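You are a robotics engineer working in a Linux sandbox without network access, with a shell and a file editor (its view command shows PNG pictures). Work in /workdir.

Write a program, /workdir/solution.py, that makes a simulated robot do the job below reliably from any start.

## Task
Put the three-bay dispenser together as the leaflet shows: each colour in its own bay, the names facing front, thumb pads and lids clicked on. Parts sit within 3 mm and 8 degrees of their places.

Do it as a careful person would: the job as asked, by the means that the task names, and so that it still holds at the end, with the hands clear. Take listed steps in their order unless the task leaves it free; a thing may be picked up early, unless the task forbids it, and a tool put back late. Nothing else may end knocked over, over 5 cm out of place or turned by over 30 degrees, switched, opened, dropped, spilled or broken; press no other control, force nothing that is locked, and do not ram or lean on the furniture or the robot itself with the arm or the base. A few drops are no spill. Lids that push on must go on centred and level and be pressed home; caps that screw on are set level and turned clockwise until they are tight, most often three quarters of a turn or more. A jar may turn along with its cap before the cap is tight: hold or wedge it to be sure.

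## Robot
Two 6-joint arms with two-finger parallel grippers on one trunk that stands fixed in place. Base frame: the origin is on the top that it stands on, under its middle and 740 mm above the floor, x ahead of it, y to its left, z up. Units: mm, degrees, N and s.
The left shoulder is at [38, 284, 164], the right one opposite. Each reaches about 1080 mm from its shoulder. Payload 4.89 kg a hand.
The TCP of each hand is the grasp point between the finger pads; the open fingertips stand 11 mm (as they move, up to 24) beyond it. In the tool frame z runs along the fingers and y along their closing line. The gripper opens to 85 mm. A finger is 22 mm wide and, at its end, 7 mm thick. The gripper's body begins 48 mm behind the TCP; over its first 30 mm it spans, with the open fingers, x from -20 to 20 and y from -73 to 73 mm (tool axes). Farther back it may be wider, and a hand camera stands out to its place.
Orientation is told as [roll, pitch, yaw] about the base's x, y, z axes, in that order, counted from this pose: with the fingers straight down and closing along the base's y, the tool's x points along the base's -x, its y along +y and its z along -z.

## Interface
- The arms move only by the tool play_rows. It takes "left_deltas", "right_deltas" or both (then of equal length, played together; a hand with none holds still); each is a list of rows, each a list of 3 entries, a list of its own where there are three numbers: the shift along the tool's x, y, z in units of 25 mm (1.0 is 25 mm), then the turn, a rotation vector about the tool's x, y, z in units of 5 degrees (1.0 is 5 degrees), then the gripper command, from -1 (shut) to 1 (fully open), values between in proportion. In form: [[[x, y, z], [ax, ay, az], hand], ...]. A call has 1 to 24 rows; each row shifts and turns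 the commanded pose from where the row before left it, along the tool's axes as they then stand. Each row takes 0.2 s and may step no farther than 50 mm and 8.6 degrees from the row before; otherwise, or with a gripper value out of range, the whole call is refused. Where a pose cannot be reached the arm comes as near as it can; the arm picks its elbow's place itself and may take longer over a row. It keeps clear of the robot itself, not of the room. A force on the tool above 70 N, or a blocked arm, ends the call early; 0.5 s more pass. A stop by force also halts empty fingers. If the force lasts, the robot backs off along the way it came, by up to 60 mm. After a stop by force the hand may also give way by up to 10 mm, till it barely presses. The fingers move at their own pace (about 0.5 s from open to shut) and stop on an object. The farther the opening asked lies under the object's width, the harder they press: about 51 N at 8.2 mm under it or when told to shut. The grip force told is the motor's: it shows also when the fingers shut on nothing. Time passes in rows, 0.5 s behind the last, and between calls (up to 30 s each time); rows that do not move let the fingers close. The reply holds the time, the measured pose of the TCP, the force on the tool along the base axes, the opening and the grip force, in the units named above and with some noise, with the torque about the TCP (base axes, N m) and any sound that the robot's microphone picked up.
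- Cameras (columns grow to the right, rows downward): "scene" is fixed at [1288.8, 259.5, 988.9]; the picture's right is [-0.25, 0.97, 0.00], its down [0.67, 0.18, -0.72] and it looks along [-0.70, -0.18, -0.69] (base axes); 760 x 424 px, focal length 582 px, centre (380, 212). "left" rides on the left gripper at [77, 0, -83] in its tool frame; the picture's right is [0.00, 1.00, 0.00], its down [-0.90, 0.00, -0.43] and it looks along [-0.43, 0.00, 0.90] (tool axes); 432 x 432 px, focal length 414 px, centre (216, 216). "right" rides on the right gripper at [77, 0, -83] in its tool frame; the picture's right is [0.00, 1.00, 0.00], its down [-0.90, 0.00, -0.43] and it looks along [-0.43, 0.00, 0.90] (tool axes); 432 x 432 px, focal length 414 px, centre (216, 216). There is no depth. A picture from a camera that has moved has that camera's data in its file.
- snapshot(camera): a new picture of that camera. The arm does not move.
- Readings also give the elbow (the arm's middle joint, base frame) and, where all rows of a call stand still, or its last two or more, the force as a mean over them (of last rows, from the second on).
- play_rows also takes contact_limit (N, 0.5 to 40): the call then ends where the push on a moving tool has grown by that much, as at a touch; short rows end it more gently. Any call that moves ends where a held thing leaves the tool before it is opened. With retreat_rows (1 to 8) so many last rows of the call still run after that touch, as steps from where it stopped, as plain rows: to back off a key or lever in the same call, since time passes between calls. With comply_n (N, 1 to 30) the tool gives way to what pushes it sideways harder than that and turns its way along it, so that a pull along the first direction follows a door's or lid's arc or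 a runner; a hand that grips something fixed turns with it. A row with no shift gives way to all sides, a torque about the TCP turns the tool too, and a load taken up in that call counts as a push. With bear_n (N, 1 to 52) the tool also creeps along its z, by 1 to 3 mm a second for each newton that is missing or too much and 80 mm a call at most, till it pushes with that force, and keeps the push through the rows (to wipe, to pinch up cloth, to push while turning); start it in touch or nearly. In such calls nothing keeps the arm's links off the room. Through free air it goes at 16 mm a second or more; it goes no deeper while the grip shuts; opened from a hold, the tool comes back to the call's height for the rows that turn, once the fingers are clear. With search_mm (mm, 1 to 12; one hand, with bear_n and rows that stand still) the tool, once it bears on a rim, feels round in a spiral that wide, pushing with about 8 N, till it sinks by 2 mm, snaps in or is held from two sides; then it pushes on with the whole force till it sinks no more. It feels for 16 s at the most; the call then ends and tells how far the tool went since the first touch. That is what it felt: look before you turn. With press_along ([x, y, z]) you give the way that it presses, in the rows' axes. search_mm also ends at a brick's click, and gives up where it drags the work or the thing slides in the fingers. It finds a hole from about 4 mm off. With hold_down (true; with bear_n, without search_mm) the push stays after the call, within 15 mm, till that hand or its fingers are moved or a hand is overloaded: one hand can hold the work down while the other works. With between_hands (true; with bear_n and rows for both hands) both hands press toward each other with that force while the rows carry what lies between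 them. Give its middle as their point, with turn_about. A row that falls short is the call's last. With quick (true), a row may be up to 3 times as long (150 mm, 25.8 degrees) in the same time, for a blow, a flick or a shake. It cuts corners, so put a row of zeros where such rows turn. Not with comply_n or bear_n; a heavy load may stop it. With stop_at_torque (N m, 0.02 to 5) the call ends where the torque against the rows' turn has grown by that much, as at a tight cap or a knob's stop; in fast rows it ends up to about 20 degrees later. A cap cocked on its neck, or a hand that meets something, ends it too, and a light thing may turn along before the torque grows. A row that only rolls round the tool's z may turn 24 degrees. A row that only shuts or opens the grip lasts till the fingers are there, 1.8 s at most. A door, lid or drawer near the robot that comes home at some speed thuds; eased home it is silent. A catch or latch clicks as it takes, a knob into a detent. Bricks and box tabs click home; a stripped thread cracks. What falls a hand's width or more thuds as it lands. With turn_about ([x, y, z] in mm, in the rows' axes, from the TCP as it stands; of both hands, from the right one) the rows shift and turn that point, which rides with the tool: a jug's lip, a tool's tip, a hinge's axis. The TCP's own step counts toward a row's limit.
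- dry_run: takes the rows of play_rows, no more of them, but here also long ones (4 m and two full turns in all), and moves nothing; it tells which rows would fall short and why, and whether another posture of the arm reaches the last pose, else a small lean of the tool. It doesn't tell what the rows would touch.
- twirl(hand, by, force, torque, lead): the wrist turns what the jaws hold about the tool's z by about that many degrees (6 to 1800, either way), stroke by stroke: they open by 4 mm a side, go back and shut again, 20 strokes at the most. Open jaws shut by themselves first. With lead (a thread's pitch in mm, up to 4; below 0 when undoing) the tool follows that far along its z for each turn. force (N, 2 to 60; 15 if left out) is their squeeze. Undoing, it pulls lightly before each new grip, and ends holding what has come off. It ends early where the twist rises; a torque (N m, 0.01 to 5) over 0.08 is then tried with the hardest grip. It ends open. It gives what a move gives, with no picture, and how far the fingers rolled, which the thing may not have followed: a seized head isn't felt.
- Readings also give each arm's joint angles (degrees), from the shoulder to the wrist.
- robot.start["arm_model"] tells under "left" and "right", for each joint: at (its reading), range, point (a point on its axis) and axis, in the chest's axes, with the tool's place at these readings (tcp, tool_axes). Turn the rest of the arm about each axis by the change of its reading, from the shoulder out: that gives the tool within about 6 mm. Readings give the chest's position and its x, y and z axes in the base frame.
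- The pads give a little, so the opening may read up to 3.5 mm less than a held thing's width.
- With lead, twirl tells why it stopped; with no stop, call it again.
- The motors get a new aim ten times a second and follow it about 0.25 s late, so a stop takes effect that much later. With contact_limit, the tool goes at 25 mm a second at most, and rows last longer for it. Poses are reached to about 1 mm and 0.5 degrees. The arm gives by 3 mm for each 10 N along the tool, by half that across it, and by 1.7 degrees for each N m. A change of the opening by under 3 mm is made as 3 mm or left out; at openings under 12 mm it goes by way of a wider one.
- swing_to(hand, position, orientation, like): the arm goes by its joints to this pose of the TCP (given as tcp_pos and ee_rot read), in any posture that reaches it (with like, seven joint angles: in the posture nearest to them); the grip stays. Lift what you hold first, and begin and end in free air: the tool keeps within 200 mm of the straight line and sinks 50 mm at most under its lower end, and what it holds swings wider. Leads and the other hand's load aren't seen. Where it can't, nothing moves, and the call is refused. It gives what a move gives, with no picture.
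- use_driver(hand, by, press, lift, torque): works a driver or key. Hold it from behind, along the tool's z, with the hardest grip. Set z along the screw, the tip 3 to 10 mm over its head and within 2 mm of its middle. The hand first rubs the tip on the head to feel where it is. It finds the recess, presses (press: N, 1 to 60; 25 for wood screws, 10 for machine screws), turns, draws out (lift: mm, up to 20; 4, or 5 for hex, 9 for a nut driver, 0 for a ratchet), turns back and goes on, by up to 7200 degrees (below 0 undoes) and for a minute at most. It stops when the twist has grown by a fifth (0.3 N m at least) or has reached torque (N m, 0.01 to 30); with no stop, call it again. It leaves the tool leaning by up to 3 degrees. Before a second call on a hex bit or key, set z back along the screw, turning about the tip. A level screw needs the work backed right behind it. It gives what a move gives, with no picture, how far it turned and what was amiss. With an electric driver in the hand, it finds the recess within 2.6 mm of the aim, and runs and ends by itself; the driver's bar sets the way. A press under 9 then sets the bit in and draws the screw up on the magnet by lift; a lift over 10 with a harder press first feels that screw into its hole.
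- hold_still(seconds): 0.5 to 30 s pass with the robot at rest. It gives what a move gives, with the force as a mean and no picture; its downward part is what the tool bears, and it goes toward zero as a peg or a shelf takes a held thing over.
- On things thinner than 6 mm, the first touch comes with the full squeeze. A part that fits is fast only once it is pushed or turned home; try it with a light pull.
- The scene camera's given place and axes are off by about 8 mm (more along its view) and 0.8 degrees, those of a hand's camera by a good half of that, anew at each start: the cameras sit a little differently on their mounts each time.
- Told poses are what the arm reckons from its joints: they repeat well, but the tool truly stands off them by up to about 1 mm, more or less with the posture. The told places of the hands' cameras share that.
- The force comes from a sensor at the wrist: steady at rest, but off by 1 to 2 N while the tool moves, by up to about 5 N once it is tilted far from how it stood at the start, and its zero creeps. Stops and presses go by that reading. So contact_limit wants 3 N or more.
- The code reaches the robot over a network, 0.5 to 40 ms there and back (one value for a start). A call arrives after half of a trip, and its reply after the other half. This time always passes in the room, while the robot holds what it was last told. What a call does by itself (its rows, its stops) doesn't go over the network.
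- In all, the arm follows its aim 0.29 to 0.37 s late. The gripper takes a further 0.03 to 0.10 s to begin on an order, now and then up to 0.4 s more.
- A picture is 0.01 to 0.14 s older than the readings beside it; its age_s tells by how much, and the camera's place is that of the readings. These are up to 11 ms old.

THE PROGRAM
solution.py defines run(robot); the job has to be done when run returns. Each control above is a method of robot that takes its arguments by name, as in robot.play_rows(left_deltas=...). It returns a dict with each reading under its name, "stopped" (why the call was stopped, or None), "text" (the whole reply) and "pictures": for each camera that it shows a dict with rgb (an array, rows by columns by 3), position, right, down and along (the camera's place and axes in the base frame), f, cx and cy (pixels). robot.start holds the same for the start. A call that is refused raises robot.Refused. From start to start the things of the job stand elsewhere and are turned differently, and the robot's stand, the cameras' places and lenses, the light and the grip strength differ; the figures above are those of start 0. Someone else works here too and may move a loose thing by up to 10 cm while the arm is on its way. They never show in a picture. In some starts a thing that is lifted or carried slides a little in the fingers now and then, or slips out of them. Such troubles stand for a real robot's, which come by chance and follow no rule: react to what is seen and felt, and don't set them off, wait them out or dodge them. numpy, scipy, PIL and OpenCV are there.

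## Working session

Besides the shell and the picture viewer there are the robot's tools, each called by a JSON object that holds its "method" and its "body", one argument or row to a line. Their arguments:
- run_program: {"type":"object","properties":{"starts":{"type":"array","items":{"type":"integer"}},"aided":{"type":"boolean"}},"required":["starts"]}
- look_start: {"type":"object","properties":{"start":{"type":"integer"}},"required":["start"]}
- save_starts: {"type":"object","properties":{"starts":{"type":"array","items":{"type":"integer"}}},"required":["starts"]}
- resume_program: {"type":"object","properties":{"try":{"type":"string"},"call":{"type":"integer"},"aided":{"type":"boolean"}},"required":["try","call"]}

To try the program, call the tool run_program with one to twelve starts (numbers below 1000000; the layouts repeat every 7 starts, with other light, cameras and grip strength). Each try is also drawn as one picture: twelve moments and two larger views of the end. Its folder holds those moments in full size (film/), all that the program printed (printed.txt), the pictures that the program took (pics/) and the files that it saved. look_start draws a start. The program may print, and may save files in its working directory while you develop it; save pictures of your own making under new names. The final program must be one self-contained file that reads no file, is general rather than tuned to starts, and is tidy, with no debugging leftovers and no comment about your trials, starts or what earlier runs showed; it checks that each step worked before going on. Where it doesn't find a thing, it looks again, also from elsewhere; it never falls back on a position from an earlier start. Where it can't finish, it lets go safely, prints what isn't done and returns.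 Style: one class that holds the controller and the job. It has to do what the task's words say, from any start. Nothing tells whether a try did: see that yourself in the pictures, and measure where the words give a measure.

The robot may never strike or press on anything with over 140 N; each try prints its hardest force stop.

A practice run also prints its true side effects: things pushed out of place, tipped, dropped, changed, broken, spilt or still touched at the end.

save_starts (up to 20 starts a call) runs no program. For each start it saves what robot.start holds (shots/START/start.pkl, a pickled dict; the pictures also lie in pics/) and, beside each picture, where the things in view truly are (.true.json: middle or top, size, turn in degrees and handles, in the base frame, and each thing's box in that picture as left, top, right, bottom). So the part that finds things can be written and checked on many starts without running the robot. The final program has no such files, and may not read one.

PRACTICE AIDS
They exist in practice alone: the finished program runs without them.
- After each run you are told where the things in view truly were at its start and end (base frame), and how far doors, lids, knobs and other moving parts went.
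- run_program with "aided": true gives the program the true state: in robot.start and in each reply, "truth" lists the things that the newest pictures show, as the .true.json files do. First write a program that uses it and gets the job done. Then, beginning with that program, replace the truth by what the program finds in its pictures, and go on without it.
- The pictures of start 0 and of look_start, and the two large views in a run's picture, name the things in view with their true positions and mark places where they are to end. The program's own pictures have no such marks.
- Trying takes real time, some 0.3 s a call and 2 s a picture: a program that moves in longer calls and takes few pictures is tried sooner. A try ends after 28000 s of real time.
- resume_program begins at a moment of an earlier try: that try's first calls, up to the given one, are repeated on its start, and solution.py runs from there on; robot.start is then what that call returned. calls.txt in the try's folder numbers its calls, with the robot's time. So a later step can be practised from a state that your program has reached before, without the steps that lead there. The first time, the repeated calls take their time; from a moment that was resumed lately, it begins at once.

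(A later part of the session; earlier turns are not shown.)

```bash
cd /workdir && ls runs/011_start0; cut -c1-230 runs/011_start0/log.txt | grep -v "dry:" | head -230
```

```text
calls.txt
data.pkl
film
film.png
log.txt
pics
printed.txt
solution.py
  30.8 #15   look[3] frame heading 55 elev 66
  35.8 #18   look[4] frame heading -65 elev 66
  45.1 #22   look[5] frame heading -155 elev 52
  48.8 #25   look[6] frame heading 145 elev 52
  48.8 #25 frame True (['273/276', '209/221', '285/318', '216/235'], 'at [323.6  19.9  56. ] err [-0.4 -0.1 -0. ] lean 0.0/0 yaw 54.6/55.0', ('yellow', 'pink', 'teal'), (array([ 2.9, -0.5, -5.7]), array([0.4, 0.1, 0.4])))
  48.8 #25 parts True 3 leaflet [269.  190.9]
  48.8 #25     chamber pink ['0/0', '103/116', '114/114'] at [473.9 169.   53. ] err [-0.1 -1.  -1. ] lean 0.0/0 yaw 44.4/45.0
  48.8 #25     chamber teal ['0/0', '54/68', '100/100'] at [538.2 232.4  53. ] err [ 1.2 -0.6 -1. ] lean 0.0/0 yaw 44.3/45.0
  48.8 #25     chamber yellow ['0/0', '14/16', '84/85'] at [602.3 295.9  53. ] err [ 1.3 -1.1 -1. ] lean 0.0/0 yaw 44.5/45.0
  48.8 #25     lid None ['0/0', '68/68', '66/66'] at [545.5  97.2  15.5] err [ 1.5 -1.8 -1.5] lean 0.0/0 yaw 45.2/45.0
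  48.8 #25     lid None ['0/0', '66/66', '66/66'] at [609.5 160.4  15.5] err [ 1.5 -2.6 -1.5] lean 0.0/0 yaw 44.7/45.0
  48.8 #25     lid None ['0/0', '50/50', '66/66'] at [674.9 225.4  15.5] err [ 2.9 -0.6 -1.5] lean 0.0/0 yaw 45.2/45.0
  48.8 #25     pad pink ['38/38', '24/29', '0/0'] at [ 240.7 -182.2   11.5] err [-0.3 -1.2 -1.5] lean 0.0/0 yaw -0.6/48.0
  48.8 #25     pad teal ['38/38', '0/0', '0/0'] at [ 153.1 -278.7   11.5] err [ 0.1 -0.7 -1.5] lean 0.0/0 yaw 0.2/48.0
  48.8 #25     pad yellow ['30/30', '0/0', '0/0'] at [ 197.1 -230.4   11.5] err [ 0.1 -0.4 -1.5] lean 0.0/0 yaw 0.0/48.0
  48.8 #25     pump None ['70/70', '0/0', '0/0'] at [  75.2 -207.4   36. ] err [-0.8 -0.4 -1. ] lean 0.0/0 yaw 0.4/48.0
  48.8 #25     pump None ['70/70', '0/0', '0/0'] at [ 119.  -159.2   36. ] err [-0.  -0.2 -1. ] lean 0.0/0 yaw 0.1/48.0
  48.8 #25     pump None ['70/70', '63/63', '0/0'] at [ 162.9 -111.3   36. ] err [-0.1 -0.3 -1. ] lean 0.0/0 yaw -0.1/48.0
  48.8 #25 ===== pump 0 cpu 27
  64.3 #28   look[7] pump heading 150 elev 52
  64.3 #28   rank 2 best 62 rival -99 hollow [0.0] at [ 162.2 -111.4   36.1] err [-0.8 -0.4 -0.9] lean 0.0/0 yaw 0.8/48.0
  68.1 #31   look[8] pump heading 61 elev 52
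  68.1 #31   rank 3 best 127 rival 110 hollow [0.0, 0.0] at [ 118.4 -159.2   36.5] err [-0.6 -0.2 -0.5] lean 0.0/0 yaw -1.9/48.0
  72.0 #34   look[9] pump heading -31 elev 52
  72.0 #34   rank 3 best 187 rival 168 hollow [0.0, 0.0, 0.0] at [ 118.6 -159.2   36.6] err [-0.4 -0.2 -0.4] lean 0.0/0 yaw -1.6/48.0
  76.0 #37   look[10] pump heading -122 elev 66
  76.0 #37   rank 4 best 245 rival 235 hollow [0.0, 0.0, 0.0, 0.0] at [ 118.8 -159.3   36.5] err [-0.2 -0.3 -0.5] lean 0.0/0 yaw -0.6/48.0
  76.0 #37  examined pump None ['65/69', '66/70', '65/70', '66/70'] at [ 118.8 -159.3   36.5] err [-0.2 -0.3 -0.5] lean 0.0/0 yaw -0.6/48.0
  76.0 #37  plan 12 None
  76.0 #37  plan 0 None
  76.0 #37  plan 0 None
  76.0 #37 SETBACK RuntimeError('there is no way to take the pump') ['turn_over']
  92.5 #49 frame True (['30/31', '85/85', '14/15', '0/0'], 'at [323.6  19.9  56. ] err [-0.4 -0.1 -0. ] lean 0.0/0 yaw 54.6/55.0', ('yellow', 'pink', 'teal'), (array([ 2.9, -0.5, -5.7]), array([0.4, 0.1, 0.4])))
  92.5 #49 parts True 3 leaflet [269.  190.9]
  92.5 #49     chamber pink ['0/0', '102/116', '114/114'] at [473.9 169.   53. ] err [-0.1 -1.  -1. ] lean 0.0/0 yaw 44.4/45.0
  92.5 #49     chamber teal ['0/0', '59/69', '101/101'] at [538.5 232.6  53. ] err [ 1.5 -0.4 -1. ] lean 0.0/0 yaw 44.4/45.0
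  92.5 #49     chamber yellow ['0/0', '16/17', '84/85'] at [602.3 295.9  53. ] err [ 1.3 -1.1 -1. ] lean 0.0/0 yaw 44.5/45.0
  92.5 #49     lid None ['0/0', '67/68', '66/66'] at [545.5  97.2  15.5] err [ 1.5 -1.8 -1.5] lean 0.0/0 yaw 45.2/45.0
  92.5 #49     lid None ['0/0', '66/66', '66/66'] at [609.5 160.4  15.5] err [ 1.5 -2.6 -1.5] lean 0.0/0 yaw 44.7/45.0
  92.5 #49     lid None ['0/0', '57/57', '66/66'] at [674.9 225.4  15.5] err [ 2.9 -0.6 -1.5] lean 0.0/0 yaw 45.2/45.0
  92.5 #49     pad pink ['38/38', '25/27', '0/0'] at [ 240.7 -182.2   11.5] err [-0.3 -1.2 -1.5] lean 0.0/0 yaw -0.6/48.0
  92.5 #49     pad teal ['38/38', '0/0', '0/0'] at [ 153.1 -278.7   11.5] err [ 0.1 -0.7 -1.5] lean 0.0/0 yaw 0.2/48.0
  92.5 #49     pad yellow ['30/30', '0/0', '0/0'] at [ 197.1 -230.4   11.5] err [ 0.1 -0.4 -1.5] lean 0.0/0 yaw 0.0/48.0
  92.5 #49     pump None ['70/70', '0/0', '0/0'] at [  75.2 -207.4   36. ] err [-0.8 -0.4 -1. ] lean 0.0/0 yaw 0.4/48.0
  92.5 #49     pump None ['70/70', '0/0', '0/0'] at [ 119.  -159.2   36. ] err [-0.  -0.2 -1. ] lean 0.0/0 yaw 0.1/48.0
  92.5 #49     pump None ['70/70', '60/60', '0/0'] at [ 162.8 -111.7   36. ] err [-0.2 -0.7 -1. ] lean 0.0/0 yaw 0.3/48.0
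  92.5 #49 ===== pump 1 cpu 40
 107.0 #52   look[14] pump heading 60 elev 66
 107.0 #52   rank 3 best 63 rival 62 hollow [0.0] at [ 118.2 -159.3   37.4] err [-0.8 -0.3  0.4] lean 0.0/0 yaw 0.5/48.0
 110.4 #55   look[15] pump heading 1 elev 52
 110.4 #55   rank 4 best 123 rival 102 hollow [0.0, 0.0] at [ 118.2 -159.3   37.2] err [-0.8 -0.3  0.2] lean 0.0/0 yaw 1.7/48.0
 110.4 #55  examined pump None ['64/65', '65/70'] at [ 118.2 -159.3   37.2] err [-0.8 -0.3  0.2] lean 0.0/0 yaw 1.7/48.0
 110.4 #55  plan 12 None
 110.4 #55  plan 0 None
 110.4 #55  plan 0 None
 110.4 #55 SETBACK RuntimeError('there is no way to take the pump') ['turn_over']
 125.4 #69 frame True (['58/58', '36/38'], 'at [323.6  19.9  56. ] err [-0.4 -0.1 -0. ] lean 0.0/0 yaw 54.6/55.0', ('yellow', 'pink', 'teal'), (array([ 2.9, -0.5, -5.7]), array([0.4, 0.1, 0.4])))
 125.4 #69 parts True 4 leaflet [269.  190.9]
 125.4 #69     chamber pink ['0/0', '104/115', '114/114', '112/114'] at [473.9 169.   53. ] err [-0.1 -1.  -1. ] lean 0.0/0 yaw 44.4/45.0
 125.4 #69     chamber teal ['0/0', '55/68', '101/101', '78/78'] at [538.5 232.6  53. ] err [ 1.5 -0.4 -1. ] lean 0.0/0 yaw 44.4/45.0
 125.4 #69     chamber yellow ['0/0', '14/16', '84/84', '68/68'] at [602.3 295.9  53. ] err [ 1.3 -1.1 -1. ] lean 0.0/0 yaw 44.5/45.0
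 125.4 #69     lid None ['0/0', '66/68', '66/66', '66/66'] at [545.5  97.2  15.5] err [ 1.5 -1.8 -1.5] lean 0.0/0 yaw 45.2/45.0
 125.4 #69     lid None ['0/0', '66/66', '66/66', '68/68'] at [609.5 160.4  15.5] err [ 1.5 -2.6 -1.5] lean 0.0/0 yaw 44.7/45.0
 125.4 #69     lid None ['0/0', '50/50', '66/66', '43/47'] at [674.9 225.4  15.5] err [ 2.9 -0.6 -1.5] lean 0.0/0 yaw 45.2/45.0
 125.4 #69     pad pink ['38/38', '27/29', '0/0', '0/0'] at [ 240.7 -182.2   11.5] err [-0.3 -1.2 -1.5] lean 0.0/0 yaw -0.6/48.0
 125.4 #69     pad teal ['38/38', '0/0', '0/0', '0/0'] at [ 153.1 -278.7   11.5] err [ 0.1 -0.7 -1.5] lean 0.0/0 yaw 0.2/48.0
 125.4 #69     pad yellow ['30/30', '0/0', '0/0', '0/0'] at [ 197.1 -230.4   11.5] err [ 0.1 -0.4 -1.5] lean 0.0/0 yaw 0.0/48.0
 125.4 #69     pump None ['70/70', '0/0', '0/0', '0/0'] at [  75.2 -207.4   36. ] err [-0.8 -0.4 -1. ] lean 0.0/0 yaw 0.4/48.0
 125.4 #69     pump None ['70/70', '0/0', '0/0', '0/0'] at [ 119.  -159.2   36. ] err [-0.  -0.2 -1. ] lean 0.0/0 yaw 0.1/48.0
 125.4 #69     pump None ['70/70', '61/62', '0/0', '0/0'] at [ 162.8 -111.8   36. ] err [-0.2 -0.8 -1. ] lean 0.0/0 yaw 0.1/48.0
 125.4 #69 ===== pump 2 cpu 55
 142.6 #72   look[20] pump heading 61 elev 66
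 142.6 #72   rank 3 best 64 rival 63 hollow [0.0] at [ 162.3 -111.2   36.4] err [-0.7 -0.2 -0.6] lean 0.0/0 yaw -0.7/48.0
 146.9 #75   look[21] pump heading 149 elev 52
 146.9 #75   rank 4 best 128 rival 78 hollow [0.0, 0.0] at [ 162.3 -111.4   36.2] err [-0.7 -0.4 -0.8] lean 0.0/0 yaw 0.5/48.0
 146.9 #75  examined pump None ['70/70', '64/70'] at [ 162.3 -111.4   36.2] err [-0.7 -0.4 -0.8] lean 0.0/0 yaw 0.5/48.0
 146.9 #77  plan 12 ('w', 33.4, 'tilt', 0, 'yaw 0 -> -35', 'lean 0', '[353.7  84.4  38. ]')
 154.6 #80   follow[22] pump True 66/70 moved [0.2 1.1 0. ] [0.  0.  0.1] at [ 162.5 -110.4   36.3] err [-0.5  0.6 -0.7] lean 0.0/0 yaw 0.6/48.0
 160.2 #85   follow[23] pump True 59/71 moved [0.3 0.  0.1] [-0.   0.   0.1] at [ 162.8 -110.3   36.3] err [-0.2  0.7 -0.7] lean 0.0/0 yaw 0.7/48.0
 165.7 #90  picked pump w 34.0 hold [-0.7  0.  67. ]
 169.4 #92   follow[24] pump True 46/62 moved [ 0.2  0.3 -0.4] [-0.3  0.2  0. ] at [353.8  85.1 120.1] err [ 0.8  0.1 -0.9] lean 0.6/1 yaw -35.2/12.0
 169.4 #92   follow[24] frame True 104/115 moved [ 0.4  0.7 -0. ] [-0.  0. -0.] at [324.   20.6  56. ] err [ 0.   0.6 -0. ] lean 0.0/0 yaw 54.6/55.0
 174.8 #94    ! play_rows stopped in row 17 (right hand): the force on the tool changed by as much as was asked; the commanded pose now  None [0.1, -0.6, 0.6]
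 177.3 #97   push 8 -> -1.1 click False -1.1:1(-0,-1) -1.1:5(-1,-2) -1.1:7(-1,-2) -1.1:1(-0,-0) xy [0.6 0.3]
 179.7 #100   follow[25] frame True 94/104 moved [0.  0.1 0. ] [-0.  0. -0.] at [324.   20.7  56. ] err [ 0.   0.7 -0. ] lean 0.0/0 yaw 54.6/55.0
 179.7 #100   follow[25] pump True 49/62 moved [-0.1  0.9 -0.2] [-0.   0.1  0. ] at [354.   85.9  70.8] err [ 0.   0.9 -0.2] lean 0.1/0 yaw -35.3/12.0
 179.7 #100 ===== pump 0 cpu 57
 182.9 #103   look[26] pump heading -30 elev 66
 182.9 #103   rank 3 best 64 rival 50 hollow [0.0] at [ 118.8 -159.    36.7] err [-0.2 -0.  -0.3] lean 0.0/0 yaw 0.2/48.0
 191.2 #108   look[27] pump heading -150 elev 66
 191.2 #108   rank 3 best 122 rival 106 hollow [0.0, 0.0] at [ 119.2 -159.6   36. ] err [ 0.2 -0.6 -1. ] lean 0.0/0 yaw 2.7/48.0
 195.5 #111   look[28] pump heading 122 elev 52
 195.5 #111   rank 4 best 184 rival 170 hollow [0.0, 0.0, 0.0] at [ 118.9 -159.6   36.3] err [-0.1 -0.6 -0.7] lean 0.0/0 yaw -0.3/48.0
 198.8 #115   look[29] pump heading 60 elev 66
 198.8 #115   rank 4 best 250 rival 233 hollow [0.0, 0.0, 0.0, 0.0] at [ 118.6 -159.4   36.3] err [-0.4 -0.4 -0.7] lean 0.0/0 yaw 1.0/48.0
 198.8 #115  examined pump None ['67/70', '65/70', '66/70', '67/70'] at [ 118.6 -159.4   36.3] err [-0.4 -0.4 -0.7] lean 0.0/0 yaw 1.0/48.0
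 198.8 #117  plan 12 ('w', 33.4, 'tilt', 10, 'yaw 91 -> 145', 'lean 0', '[273.1 -29.   38. ]')
 202.9 #119   follow[30] pump True 66/70 moved [-0.4  0.1  0.1] [-0. -0. -0.] at [ 118.3 -159.3   36.3] err [-0.7 -0.3 -0.7] lean 0.0/0 yaw 1.0/48.0
 208.5 #124   follow[31] pump True 63/70 moved [ 0.  -0.   0.1] [-0.  -0.  -0.2] at [ 118.3 -159.3   36.4] err [-0.7 -0.3 -0.6] lean 0.0/0 yaw 0.8/48.0
 214.0 #129  picked pump w 34.0 hold [-9.   0.  67.6]
 217.7 #131   follow[32] pump True 55/59 moved [-0.4 -0.5 -0.4] [-0.5 -0.6  0. ] at [273.6 -30.  120.4] err [-0.4 -1.  -0.6] lean 1.0/0 yaw 54.5/102.0
 217.7 #131   follow[32] frame True 89/96 moved [-0.5 -1.3 -0. ] [ 0. -0. -0.] at [323.5  19.4  56. ] err [-0.5 -0.6 -0. ] lean 0.0/0 yaw 54.6/55.0
 221.4 #133    ! play_rows stopped in row 10 (right hand): the force on the tool changed by as much as was asked; the commanded pose now  None [0.2, 0.4, -0.6]
 231.2 #145   push 8 -> -0.7 click False 22.8:0(0,0) 21.5:1(4,0) 18.5:0(2,-0) 15.9:-0(0,0) 13.3:-0(0,-0) 11.2:-0(0,-0) 8.1:0(1,0) 5.8:0(0,-0) 3.6:0(0,0) 0.2:0(0,0) -0.7:4(-0,-1) -0.7:8(1,-1) -0.5:0(3,1) xy [-0.3  0.2]
 233.7 #148   follow[33] frame True 108/114 moved [ 0.   0.2 -0. ] [ 0. -0.  0.] at [323.5  19.6  56. ] err [-0.5 -0.4 -0. ] lean 0.0/0 yaw 54.6/55.0
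 233.7 #148   follow[33] pump True 70/70 moved [-0.  -0.1  0.3] [-0.2 -0.1 -0. ] at [272.5 -30.3  71.3] err [-0.5 -1.3  0.3] lean 0.2/0 yaw 54.5/102.0
 233.7 #148 ===== pump 1 cpu 59
 236.4 #151   look[34] pump heading 150 elev 80
 236.4 #151   rank 2 best 70 rival -99 hollow [0.0] at [  75.1 -208.6   36.7] err [-0.9 -1.6 -0.3] lean 0.0/0 yaw 1.2/48.0
 241.5 #154   look[35] pump heading 31 elev 52
 241.5 #154   rank 2 best 124 rival -99 hollow [0.0, 0.0] at [  74.8 -208.1   36.8] err [-1.2 -1.1 -0.2] lean 0.0/0 yaw 2.2/48.0
 241.5 #154  examined pump None ['69/70', '63/70'] at [  74.8 -208.1   36.8] err [-1.2 -1.1 -0.2] lean 0.0/0 yaw 2.2/48.0
 241.5 #156  plan 12 ('w', 33.4, 'tilt', 10, 'yaw 92 -> 145', 'lean 0', '[313.1  27.   38. ]')
 246.2 #158   follow[36] pump True 67/70 moved [-0.1  0.1  0. ] [-0.  -0.  -0.2] at [  74.7 -208.    36.8] err [-1.3 -1.  -0.2] lean 0.0/0 yaw 2.0/48.0
 251.7 #163   follow[37] pump True 62/70 moved [-0.1  0.   0. ] [-0.  -0.  -0.2] at [  74.6 -208.    36.9] err [-1.4 -1.  -0.1] lean 0.0/0 yaw 1.8/48.0
 254.8 #165  picked pump w 34.0 hold [-9.6  0.  67.3]
 258.7 #167   follow[38] pump True 55/60 moved [-0.3 -0.3 -0.3] [-0.6 -0.5  0. ] at [312.2  27.6 122. ] err [-0.8 -0.4  0. ] lean 0.9/1 yaw 54.6/101.0
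 258.7 #167   follow[38] frame True 197/213 moved [-0.2 -0.  -0. ] [-0.  -0.  -0.2] at [323.3  19.5  56. ] err [-0.7 -0.5 -0. ] lean 0.0/0 yaw 54.4/55.0
 266.1 #171    ! play_rows stopped in row 18 (right hand): the force on the tool changed by as much as was asked; the commanded pose now  None [0.1, 0.6, 0.0]
 268.6 #174   push 8 -> -0.2 click False -0.1:1(-0,0) -0.2:6(-1,-1) -0.2:8(-1,-1) -0.1:1(-0,0) xy [-0.4 -0.1]
 271.0 #177   follow[39] frame True 199/217 moved [-0.  -0.1 -0. ] [-0. -0. -0.] at [323.3  19.4  56. ] err [-0.7 -0.6 -0. ] lean 0.0/0 yaw 54.4/55.0
 271.0 #177   follow[39] pump True 70/70 moved [-0.1 -0.5  0.3] [-0.2 -0.1  0. ] at [312.8  26.5  71.3] err [-0.2 -0.5  0.3] lean 0.2/0 yaw 54.4/101.0
 271.0 #177 ===== pad 0 cpu 61
 274.3 #180   look[40] pad heading 150 elev 52
 274.3 #180   rank 2 best 40 rival -23 hollow [0.0] at [ 196.1 -230.1   11.9] err [-0.9 -0.1 -1.1] lean 0.0/0 yaw 0.6/48.0
 283.6 #185   look[41] pad heading -119 elev 52
 283.6 #185   rank 2 best 80 rival -46 hollow [0.0, 0.0] at [ 196.7 -230.3   12.5] err [-0.3 -0.3 -0.5] lean 0.0/0 yaw 0.4/48.0
 283.6 #185  examined pad yellow ['40/40', '40/40'] at [ 196.7 -230.3   12.5] err [-0.3 -0.3 -0.5] lean 0.0/0 yaw 0.4/48.0
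 283.6 #187  plan 12 ('w', 30, 'tilt', 20, 'yaw 60 -> 144', 'lean 0', '[314.4 -60.3  76.5]')
 291.8 #190   follow[42] pad True 34/38 moved [-0.8  0.8  0. ] [-0.  -0.   0.1] at [ 195.9 -229.5   12.5] err [-1.1  0.5 -0.5] lean 0.0/0 yaw 0.5/48.0
 297.1 #195   follow[43] pad True 31/38 moved [-0.   0.4  0. ] [-0. -0. -0.] at [ 195.8 -229.1   12.5] err [-1.2  0.9 -0.5] lean 0.0/0 yaw 0.5/48.0
 303.3 #200  picked pad w 29.2 hold [-5.2  0.  28.6]
 307.0 #202   follow[44] pad True 28/35 moved [ 0.  -0.6 -1.4] [-0.3  0.3  0. ] at [337.3 -77.4 108.2] err [-0.7 -0.4 -0.8] lean 0.5/1 yaw 84.3/130.0
 307.0 #202   follow[44] frame False 2/2 moved [0. 0. 0.] [0. 0. 0.] at [323.3  19.4  56. ] err [-0.7 -0.6 -0. ] lean 0.0/0 yaw 54.4/55.0
 307.0 #202 SETBACK RuntimeError('the frame is no longer where it was') ['insert']
 312.6 #205   follow[45] pad True 19/31 moved [-0.   0.4 -0.3] [-0.6  0.3 -0. ] at [ 195.5 -229.4   36. ] err [-0.5  0.6 -1. ] lean 0.7/2 yaw 0.9/47.0
 318.4 #209    ! play_rows stopped in row 11 (right hand): the force on the tool changed by as much as was asked; the commanded pose now  None [-0.7, -0.2, -0.1]
 320.0 #211   push 4 -> 2.4 click False 2.4:0(-0,0) 2.4:4(0,-1) 2.3:-0(-0,0) xy [-0.4 -0.6]
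 332.5 #224 frame True (['0/0', '0/0'], 'at [323.3  19.4  56. ] err [-0.7 -0.6 -0. ] lean 0.0/0 yaw 54.4/55.0', ('yellow', 'pink', 'teal'), (array([ 2.9, -0.5, -5.7]), array([0.4, 0.1, 0.4])))
 332.5 #224 parts True 3 leaflet [269.  190.9]
 332.5 #224     chamber pink ['0/0', '103/116', '114/114'] at [473.9 169.   53. ] err [-0.1 -1.  -1. ] lean 0.0/0 yaw 44.4/45.0
 332.5 #224     chamber teal ['0/0', '55/68', '100/100'] at [538.5 232.6  53. ] err [ 1.5 -0.4 -1. ] lean 0.0/0 yaw 44.4/45.0
 332.5 #224     chamber yellow ['0/0', '14/16', '80/80'] at [602.3 295.9  53. ] err [ 1.3 -1.1 -1. ] lean 0.0/0 yaw 44.6/45.0
 332.5 #224     lid None ['0/0', '67/68', '66/66'] at [545.5  97.2  15.5] err [ 1.5 -1.8 -1.5] lean 0.0/0 yaw 45.2/45.0
 332.5 #224     lid None ['0/0', '66/66', '66/66'] at [609.5 160.4  15.5] err [ 1.5 -2.6 -1.5] lean 0.0/0 yaw 44.7/45.0
 332.5 #224     lid None ['0/0', '50/50', '66/66'] at [674.9 225.4  15.5] err [ 2.9 -0.6 -1.5] lean 0.0/0 yaw 45.2/45.0
 332.5 #224     pad pink ['38/38', '25/29', '0/0'] at [ 240.7 -182.2   11.5] err [ 0.7 -1.2 -1.5] lean 0.0/0 yaw -0.6/48.0
 332.5 #224     pad teal ['38/38', '0/0', '0/0'] at [ 153.1 -278.7   11.5] err [ 0.1 -0.7 -1.5] lean 0.0/0 yaw 0.2/48.0
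 332.5 #224     pad yellow ['30/30', '0/0', '0/0'] at [ 195.2 -230.    11.9] err [-0.8  1.  -1.1] lean 1.1/0 yaw 0.4/46.0
 332.5 #224 ===== pad 1 cpu 72
 346.5 #227   look[49] pad heading 60 elev 52
 346.5 #227   rank 2 best 36 rival -27 hollow [0.0] at [ 240.  -181.1   11.8] err [ 0.  -0.1 -1.2] lean 0.0/0 yaw -0.7/48.0
 350.4 #230   look[50] pad heading 149 elev 52
 350.4 #230   rank 2 best 72 rival -52 hollow [0.0, 0.0] at [ 239.9 -181.7   12.3] err [-0.1 -0.7 -0.7] lean 0.0/0 yaw 2.5/48.0
 350.4 #230  examined pad pink ['36/40', '40/40'] at [ 239.9 -181.7   12.3] err [-0.1 -0.7 -0.7] lean 0.0/0 yaw 2.5/48.0
 350.4 #232  plan 12 ('w', 30, 'tilt', 10, 'yaw 63 -> 144', 'lean 0', '[355.2  -3.4  76.5]')
 356.0 #234   follow[51] pad True 37/38 moved [-0.5  0.4  0. ] [-0. -0.  0.] at [ 239.4 -181.2   12.3] err [-0.6 -0.2 -0.7] lean 0.0/0 yaw 2.5/48.0
 361.3 #239   follow[52] pad True 35/38 moved [0.2 0.2 0.1] [-0.  -0.   0.2] at [ 239.6 -181.    12.4] err [-0.4  0.  -0.6] lean 0.0/0 yaw 2.7/48.0
 366.9 #244  picked pad w 29.6 hold [-2.7  0.  28.6]
 371.1 #246   follow[53] pad True 28/35 moved [-0.2 -0.4 -0.3] [-0.   0.1 -0. ] at [377.6 -19.6 108.3] err [-0.4 -0.6 -0.7] lean 0.3/0 yaw 84.3/129.0
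 371.1 #246   follow[53] frame True 17/17 moved [-0.3  0.6  0. ] [ 0.  -0.  -0.1] at [323.  20.  56.] err [-1.  0. -0.] lean 0.0/0 yaw 54.3/55.0
 376.8 #250    ! play_rows stopped in row 7 (right hand): the force on the tool changed by as much as was asked; the commanded pose now l None [0.4, 0.4, 0.4]
 380.9 #255   push 18 -> 0.1 click False 0.5:1(0,0) 0.5:6(-0,-0) 0.4:13(-1,-1) 0.2:15(-2,0) 0.1:20(-1,-3) 0.5:1(-1,2) xy [ 0.7 -0.2]
 383.5 #258   follow[54] frame True 113/118 moved [ 0.1 -0.  -0. ] [-0.  -0.   0.1] at [323.1  20.   56. ] err [-0.9 -0.  -0. ] lean 0.0/0 yaw 54.3/55.0
 383.5 #258   follow[54] pad True 38/38 moved [ 0.5 -0.2  0.5] [0.  0.  0.1] at [355.4  -3.1  85.5] err [-0.6 -0.1 -0.5] lean 0.0/0 yaw 84.4/130.0
 390.7 #263    ! play_rows stopped in row 4 (right hand): the force on the tool changed by as much as was asked; the commanded pose now l None [0.4, 0.0, -0.1]
 395.7 #269    ! play_rows  snap [-5.0, -3.7, 33.4]
 396.5 #270   push 60 -> -0.8 click True -0.2:0(0,1) -0.3:4(-0,0) -0.4:11(1,-0) -0.5:16(-1,-1) -0.6:23(-2,-0) -0.7:28(-4,-1) -0.8:34(-5,-3) -0.7:-0(0,1) xy [0.1 0.1]
 399.1 #273   follow[55] frame True 162/164 moved [-0.1 -0.3 -0. ] [ 0.  0. -0.] at [323.1  19.7  56. ] err [-0.9 -0.3 -0. ] lean 0.0/0 yaw 54.3/55.0
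 399.1 #273   follow[55] pad True 38/38 moved [ 0.3 -0.3 -0.1] [-0.  -0.   0.1] at [355.7  -3.4  85.4] err [-0.3 -1.4  0.4] lean 0.0/0 yaw 84.5/130.0
 399.1 #273 ===== pad 2 cpu 74
 402.7 #279   look[56] pad heading 151 elev 80
 402.7 #279   rank 2 best 38 rival 13 hollow [0.0] at [ 152.7 -278.5   12. ] err [-0.3 -0.5 -1. ] lean 0.0/0 yaw -1.1/48.0
 405.6 #282  examined pad teal ['38/38'] at [ 152.7 -278.5   12. ] err [-0.3 -0.5 -1. ] lean 0.0/0 yaw -1.1/48.0
 405.6 #282 SETBACK RuntimeError('the arm fell short') ['examine', 'examine', 'look_closely', 'look_closely', 'travel', 'travel', 'move']
 417.3 #293 frame True (['0/0'], 'at [323.1  19.7  56. ] err [-0.9 -0.3 -0. ] lean 0.0/0 yaw 54.3/55.0', ('yellow', 'pink', 'teal'), (array([ 2.9, -0.5, -5.7]), array([0.4, 0.1, 0.4])))
 417.3 #293 parts True 3 leaflet [269.  190.9]
 417.3 #293     chamber pink ['0/0', '105/116', '114/114'] at [473.9 169.   53. ] err [-0.1 -1.  -1. ] lean 0.0/0 yaw 44.4/45.0
 417.3 #293     chamber teal ['0/0', '59/72', '101/101'] at [538.5 232.6  53. ] err [ 1.5 -0.4 -1. ] lean 0.0/0 yaw 44.4/45.0
 417.3 #293     chamber yellow ['0/0', '18/18', '84/85'] at [602.3 295.9  53. ] err [ 1.3 -1.1 -1. ] lean 0.0/0 yaw 44.6/45.0
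 417.3 #293     lid None ['0/0', '67/68', '66/66'] at [545.5  97.2  15.5] err [ 1.5 -1.8 -1.5] lean 0.0/0 yaw 45.2/45.0
 417.3 #293     lid None ['0/0', '66/66', '66/66'] at [609.5 160.4  15.5] err [ 1.5 -2.6 -1.5] lean 0.0/0 yaw 44.7/45.0
 417.3 #293     lid None ['0/0', '70/70', '66/66'] at [674.9 225.4  15.5] err [ 2.9 -0.6 -1.5] lean 0.0/0 yaw 45.2/45.0
 417.3 #293     pad teal ['38/38', '0/0', '0/0'] at [ 152.7 -278.5   12. ] err [-0.3 -0.5 -1. ] lean 0.0/0 yaw -1.1/48.0
 417.3 #293     pad yellow ['30/30', '0/0', '0/0'] at [ 196.2 -231.7   11.5] err [ 0.2 -0.7 -1.5] lean 0.0/0 yaw -0.0/46.0
 417.3 #293 ===== pad 0 cpu 83
 431.2 #299   look[60] pad heading 60 elev 66
 431.2 #299   rank 2 best 28 rival -7 hollow [0.0] at [ 195.4 -230.5   12.2] err [-0.6  0.5 -0.8] lean 0.0/0 yaw -0.0/46.0
 435.4 #302   look[61] pad heading 150 elev 52
 435.4 #302   rank 2 best 68 rival -30 hollow [0.0, 0.0] at [ 195.3 -230.6   12.2] err [-0.7  0.4 -0.8] lean 0.0/0 yaw 2.3/46.0
 435.4 #302  examined pad yellow ['33/38', '40/40'] at [ 195.3 -230.6   12.2] err [-0.7  0.4 -0.8] lean 0.0/0 yaw 2.3/46.0
 435.4 #304  plan 12 ('w', 30, 'tilt', 20, 'yaw 62 -> 144', 'lean 0', '[314.1 -60.1  76.5]')
 440.9 #306   follow[62] pad True 34/38 moved [-0.4  0.3  0. ] [-0.  -0.   0.1] at [ 195.  -230.3   12.2] err [-1.   0.7 -0.8] lean 0.0/0 yaw 2.4/46.0
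 446.4 #311   follow[63] pad True 33/38 moved [-0.1  0.4  0.1] [-0.  -0.   0.1] at [ 194.9 -229.9   12.3] err [-1.1  1.1 -0.7] lean 0.0/0 yaw 2.5/46.0
 448.9 #313  picked pad w 29.6 hold [-5.6  0.  29.6]
 452.5 #315   follow[64] pad True 21/38 moved [-1.1  0.9 -3.7] [ 0.1 -0.  -0. ] at [335.8 -74.7 106.6] err [-1.2  1.3 -3.4] lean 0.3/4 yaw 84.8/130.0
 452.5 #315   follow[64] frame False 9/12 moved [0. 0. 0.] [-0.  0. -0.] at [323.1  19.7  56. ] err [-0.9 -0.3 -0. ] lean 0.0/0 yaw 54.3/55.0
 452.5 #315 SETBACK RuntimeError('the frame is no longer where it was') ['insert']
 458.1 #318   follow[65] pad True 21/38 moved [-0.  -0.3 -0.6] [-0.8  0.5 -0. ] at [ 194.2 -230.2   33.8] err [ 0.2  1.8 -4.2] lean 0.8/4 yaw 2.3/47.0
 462.1 #320    ! play_rows stopped in row 11 (right hand): the force on the tool changed by as much as was asked; the commanded pose now  None [-0.2, -0.1, -0.8]
 463.8 #322   push 4 -> 0.0 click False 0.1:0(-0,0) 0.0:3(-1,-0) 0.0:0(-0,0) xy [0.7 0.7]
 476.5 #335 frame True (['0/0', '0/0'], 'at [323.1  19.7  56. ] err [-0.9 -0.3 -0. ] lean 0.0/0 yaw 54.3/55.0', ('yellow', 'pink', 'teal'), (array([ 2.9, -0.5, -5.7]), array([0.4, 0.1, 0.4])))
 476.5 #335 parts True 3 leaflet [269.  190.9]
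 476.5 #335     chamber pink ['0/0', '105/116', '114/114'] at [473.9 169.   53. ] err [-0.1 -1.  -1. ] lean 0.0/0 yaw 44.4/45.0
 476.5 #335     chamber teal ['0/0', '57/70', '101/101'] at [538.5 232.6  53. ] err [ 1.5 -0.4 -1. ] lean 0.0/0 yaw 44.4/45.0
 476.5 #335     chamber yellow ['0/0', '15/17', '83/84'] at [602.2 295.8  53. ] err [ 1.2 -1.2 -1. ] lean 0.0/0 yaw 44.3/45.0
 476.5 #335     lid None ['0/0', '67/68', '66/66'] at [545.5  97.2  15.5] err [ 1.5 -1.8 -1.5] lean 0.0/0 yaw 45.2/45.0
 476.5 #335     lid None ['0/0', '65/66', '66/66'] at [609.5 160.4  15.5] err [ 1.5 -2.6 -1.5] lean 0.0/0 yaw 44.7/45.0
 476.5 #335     lid None ['0/0', '61/61', '65/66'] at [674.9 225.4  15.5] err [ 2.9 -0.6 -1.5] lean 0.0/0 yaw 45.2/45.0
 476.5 #335     pad teal ['38/38', '0/0', '0/0'] at [ 152.7 -278.5   12. ] err [-0.3 -0.5 -1. ] lean 0.0/0 yaw -1.1/48.0
 476.5 #335     pad yellow ['30/30', '0/0', '0/0'] at [ 195.7 -229.1    9.3] err [ 0.7  0.9 -3.7] lean 0.3/0 yaw 2.2/46.0
 476.5 #335 ===== pad 2 cpu 94
 491.0 #340   look[69] pad heading 59 elev 80
 491.0 #340   rank 2 best 30 rival 9 hollow [0.0] at [ 152.2 -277.5   12.4] err [-0.8  0.5 -0.6] lean 0.0/0 yaw -1.4/48.0
 496.1 #344   look[70] pad heading -61 elev 52
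 496.1 #344   rank 2 best 78 rival -32 hollow [0.0, 0.0] at [ 152.8 -277.3   13.2] err [-0.2  0.7  0.2] lean 0.0/0 yaw -0.9/48.0
 496.1 #344  examined pad teal ['38/38', '40/40'] at [ 152.8 -277.3   13.2] err [-0.2  0.7  0.2] lean 0.0/0 yaw -0.9/48.0
 496.1 #346  plan 12 ('w', 30, 'tilt', 20, 'yaw 59 -> 144', 'lean 0', '[395.7  53.7  76.5]')
 502.3 #348   follow[71] pad True 37/38 moved [-0.6 -0.7 -0. ] [ 0.  -0.  -0.1] at [ 152.2 -278.    13.1] err [-0.8 -0.   0.1] lean 0.0/0 yaw -1.0/48.0
 507.6 #353   follow[72] pad True 33/38 moved [-0.1  0.3 -0. ] [-0.  -0.  -0.2] at [ 152.1 -277.7   13.1] err [-0.9  0.3  0.1] lean 0.0/0 yaw -1.1/48.0
 510.3 #355  picked pad w 29.2 hold [-5.6  0.  29.8]
 514.6 #357   follow[73] pad True 20/35 moved [-0.6  0.1 -1.1] [ 0.2 -0.1 -0. ] at [418.3  36.7 111.5] err [-0.7 -0.3 -0.5] lean 0.4/0 yaw 84.3/133.0
 514.6 #357   follow[73] frame True 16/18 moved [-0.3  0.5  0. ] [-0.  -0.   0.1] at [322.8  20.2  56. ] err [-1.2  0.2 -0. ] lean 0.0/0 yaw 54.4/55.0
 519.7 #361    ! play_rows stopped in row 5 (right hand): the force on the tool changed by as much as was asked; the commanded pose now l None [0.7, 0.5, -1.5]
 526.3 #369   push 18 -> 0.1 click False 7.5:-0(0,0) 5.5:0(0,0) 3.1:-0(0,0) 0.4:1(0,-0) 0.3:7(-0,-1) 0.2:12(-1,0) 0.2:16(0,-0) 0.1:18(0,-1) 0.4:1(0,1) xy [ 0.1 -0.2]
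 528.7 #372   follow[74] frame True 122/127 moved [ 0.3 -0.7 -0. ] [ 0.   0.  -0.2] at [323.1  19.5  56. ] err [-0.9 -0.5 -0. ] lean 0.0/0 yaw 54.2/55.0
 528.7 #372   follow[74] pad True 37/38 moved [ 0.2 -0.5  0.4] [-0.  0.  0.] at [395.6  53.8  85.4] err [-0.4 -1.2 -0.6] lean 0.0/0 yaw 84.4/133.0
 534.3 #375    ! play_rows stopped in row 4 (right hand): the force on the tool changed by as much as was asked; the commanded pose now l None [0.3, -0.7, 0.4]
 537.5 #379    ! play_rows  snap [-2.5, -1.6, 20.7]
 538.4 #380   push 60 -> -1.3 click True -0.0:1(-0,-0) -0.1:4(-0,-0) -0.3:11(0,-1) -0.3:16(-3,-2) -1.3:21(-3,-1) -1.1:1(-0,-0) xy [0.1 0.3]
```

```bash
cd /workdir && cat dev/base.py; grep -c "dry:" runs/011_start0/log.txt; grep "dry:" runs/011_start0/log.txt | cut -c12-200 | sed 's/[0-9.]\+/N/g' | sort | uniq -c | sort -rn | head
```

```text
import sys,pickle,glob,time,json,os
os.environ['OMP_NUM_THREADS']='1'
exec(''.join(open(f).read() for f in sorted(glob.glob('/workdir/src/[a-f]_*.py'))))
np.set_printoptions(suppress=True,linewidth=220,precision=2)
COL={'shampoo':'yellow','rinse':'pink','gel':'teal'}
def true_thing(t):
    n=t['name']
    if n=='dispenser frame': th=thing('frame',frame_solids(COLOURS))
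    elif n=='dispenser pump': th=make_part('pump',None)
    elif 'thumb' in n: th=make_part('pad',n.split()[0])
    elif n=='chamber lid': th=make_part('lid',None)
    elif n.endswith('chamber'): th=make_part('chamber',COL[n.split()[0]])
    else: return None
    z=t['centre'][2]-th.middle[2]
    if abs(z-4)<.7: z=4
    th.pose=shift(*t['centre'][:2],z)@turn(z=t['yaw']); th.tilt=t['tilt']; return th
def tool(pos,rot): return tool_pose({'r_tcp_pos':pos,'r_ee_rot':rot},'r')
class Fake:
    Refused=KeyError
    def __init__(s,n): s.start=pickle.load(open(f'/workdir/shots/{n}/start.pkl','rb'))
def draw(S,view,items,s=1.0):
    im=cv2.resize(np.asarray(view.picture['rgb']),None,fx=s,fy=s,interpolation=cv2.INTER_CUBIC)
    for it in items:
        o=S.outline(view,it,S.in_sight(view,it))
        off,ok=S.find_edges(o,2.5)
        for p,d,k in zip(o.pixels,off,ok):
            cv2.circle(im,tuple(np.round(((p+.5)*s-.5)*16).astype(int)),18,((0,255,0) if abs(d)<1.8 else (255,0,0)) if k else (0,0,255),-1,cv2.LINE_AA,4)
    return im[::-1,::-1] if im.shape[0]==im.shape[1] else im
def sheet(ims,cols,f='/tmp/m.png'):
    ims=list(ims)
    while len(ims)%cols: ims.append(ims[0]*0)
    cv2.imwrite(f,np.vstack([np.hstack(ims[i:i+cols]) for i in range(0,len(ims),cols)])[...,::-1])
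17
      5     dry: hort: row N (row N: the arm would meet the robot's body; short by N mm and N degrees; no clear postur
      4     dry: hort: row N (row N: the arm would meet the robot's body; short by N mm and N degrees; no clear posture
      2     dry: hort: row N, N, N, N, N (row N: the arm would meet the robot's body; short by N mm and N degrees; no cl
      2     dry: hort: row N, N (row N: the arm would meet the robot's body; short by N mm and N degrees; no clear post
      2     dry: hort: row N (row N: the arm would meet the robot's body; short by N mm and N degrees; no clear posture 
      1     dry: hort: row N, N, N, N, N, N (row N: the arm would meet the robot's body; short by N mm and N degrees; n
      1     dry: hort: row N, N (row N: the arm would meet the robot's body; short by N mm and N degrees; no clear postu
```

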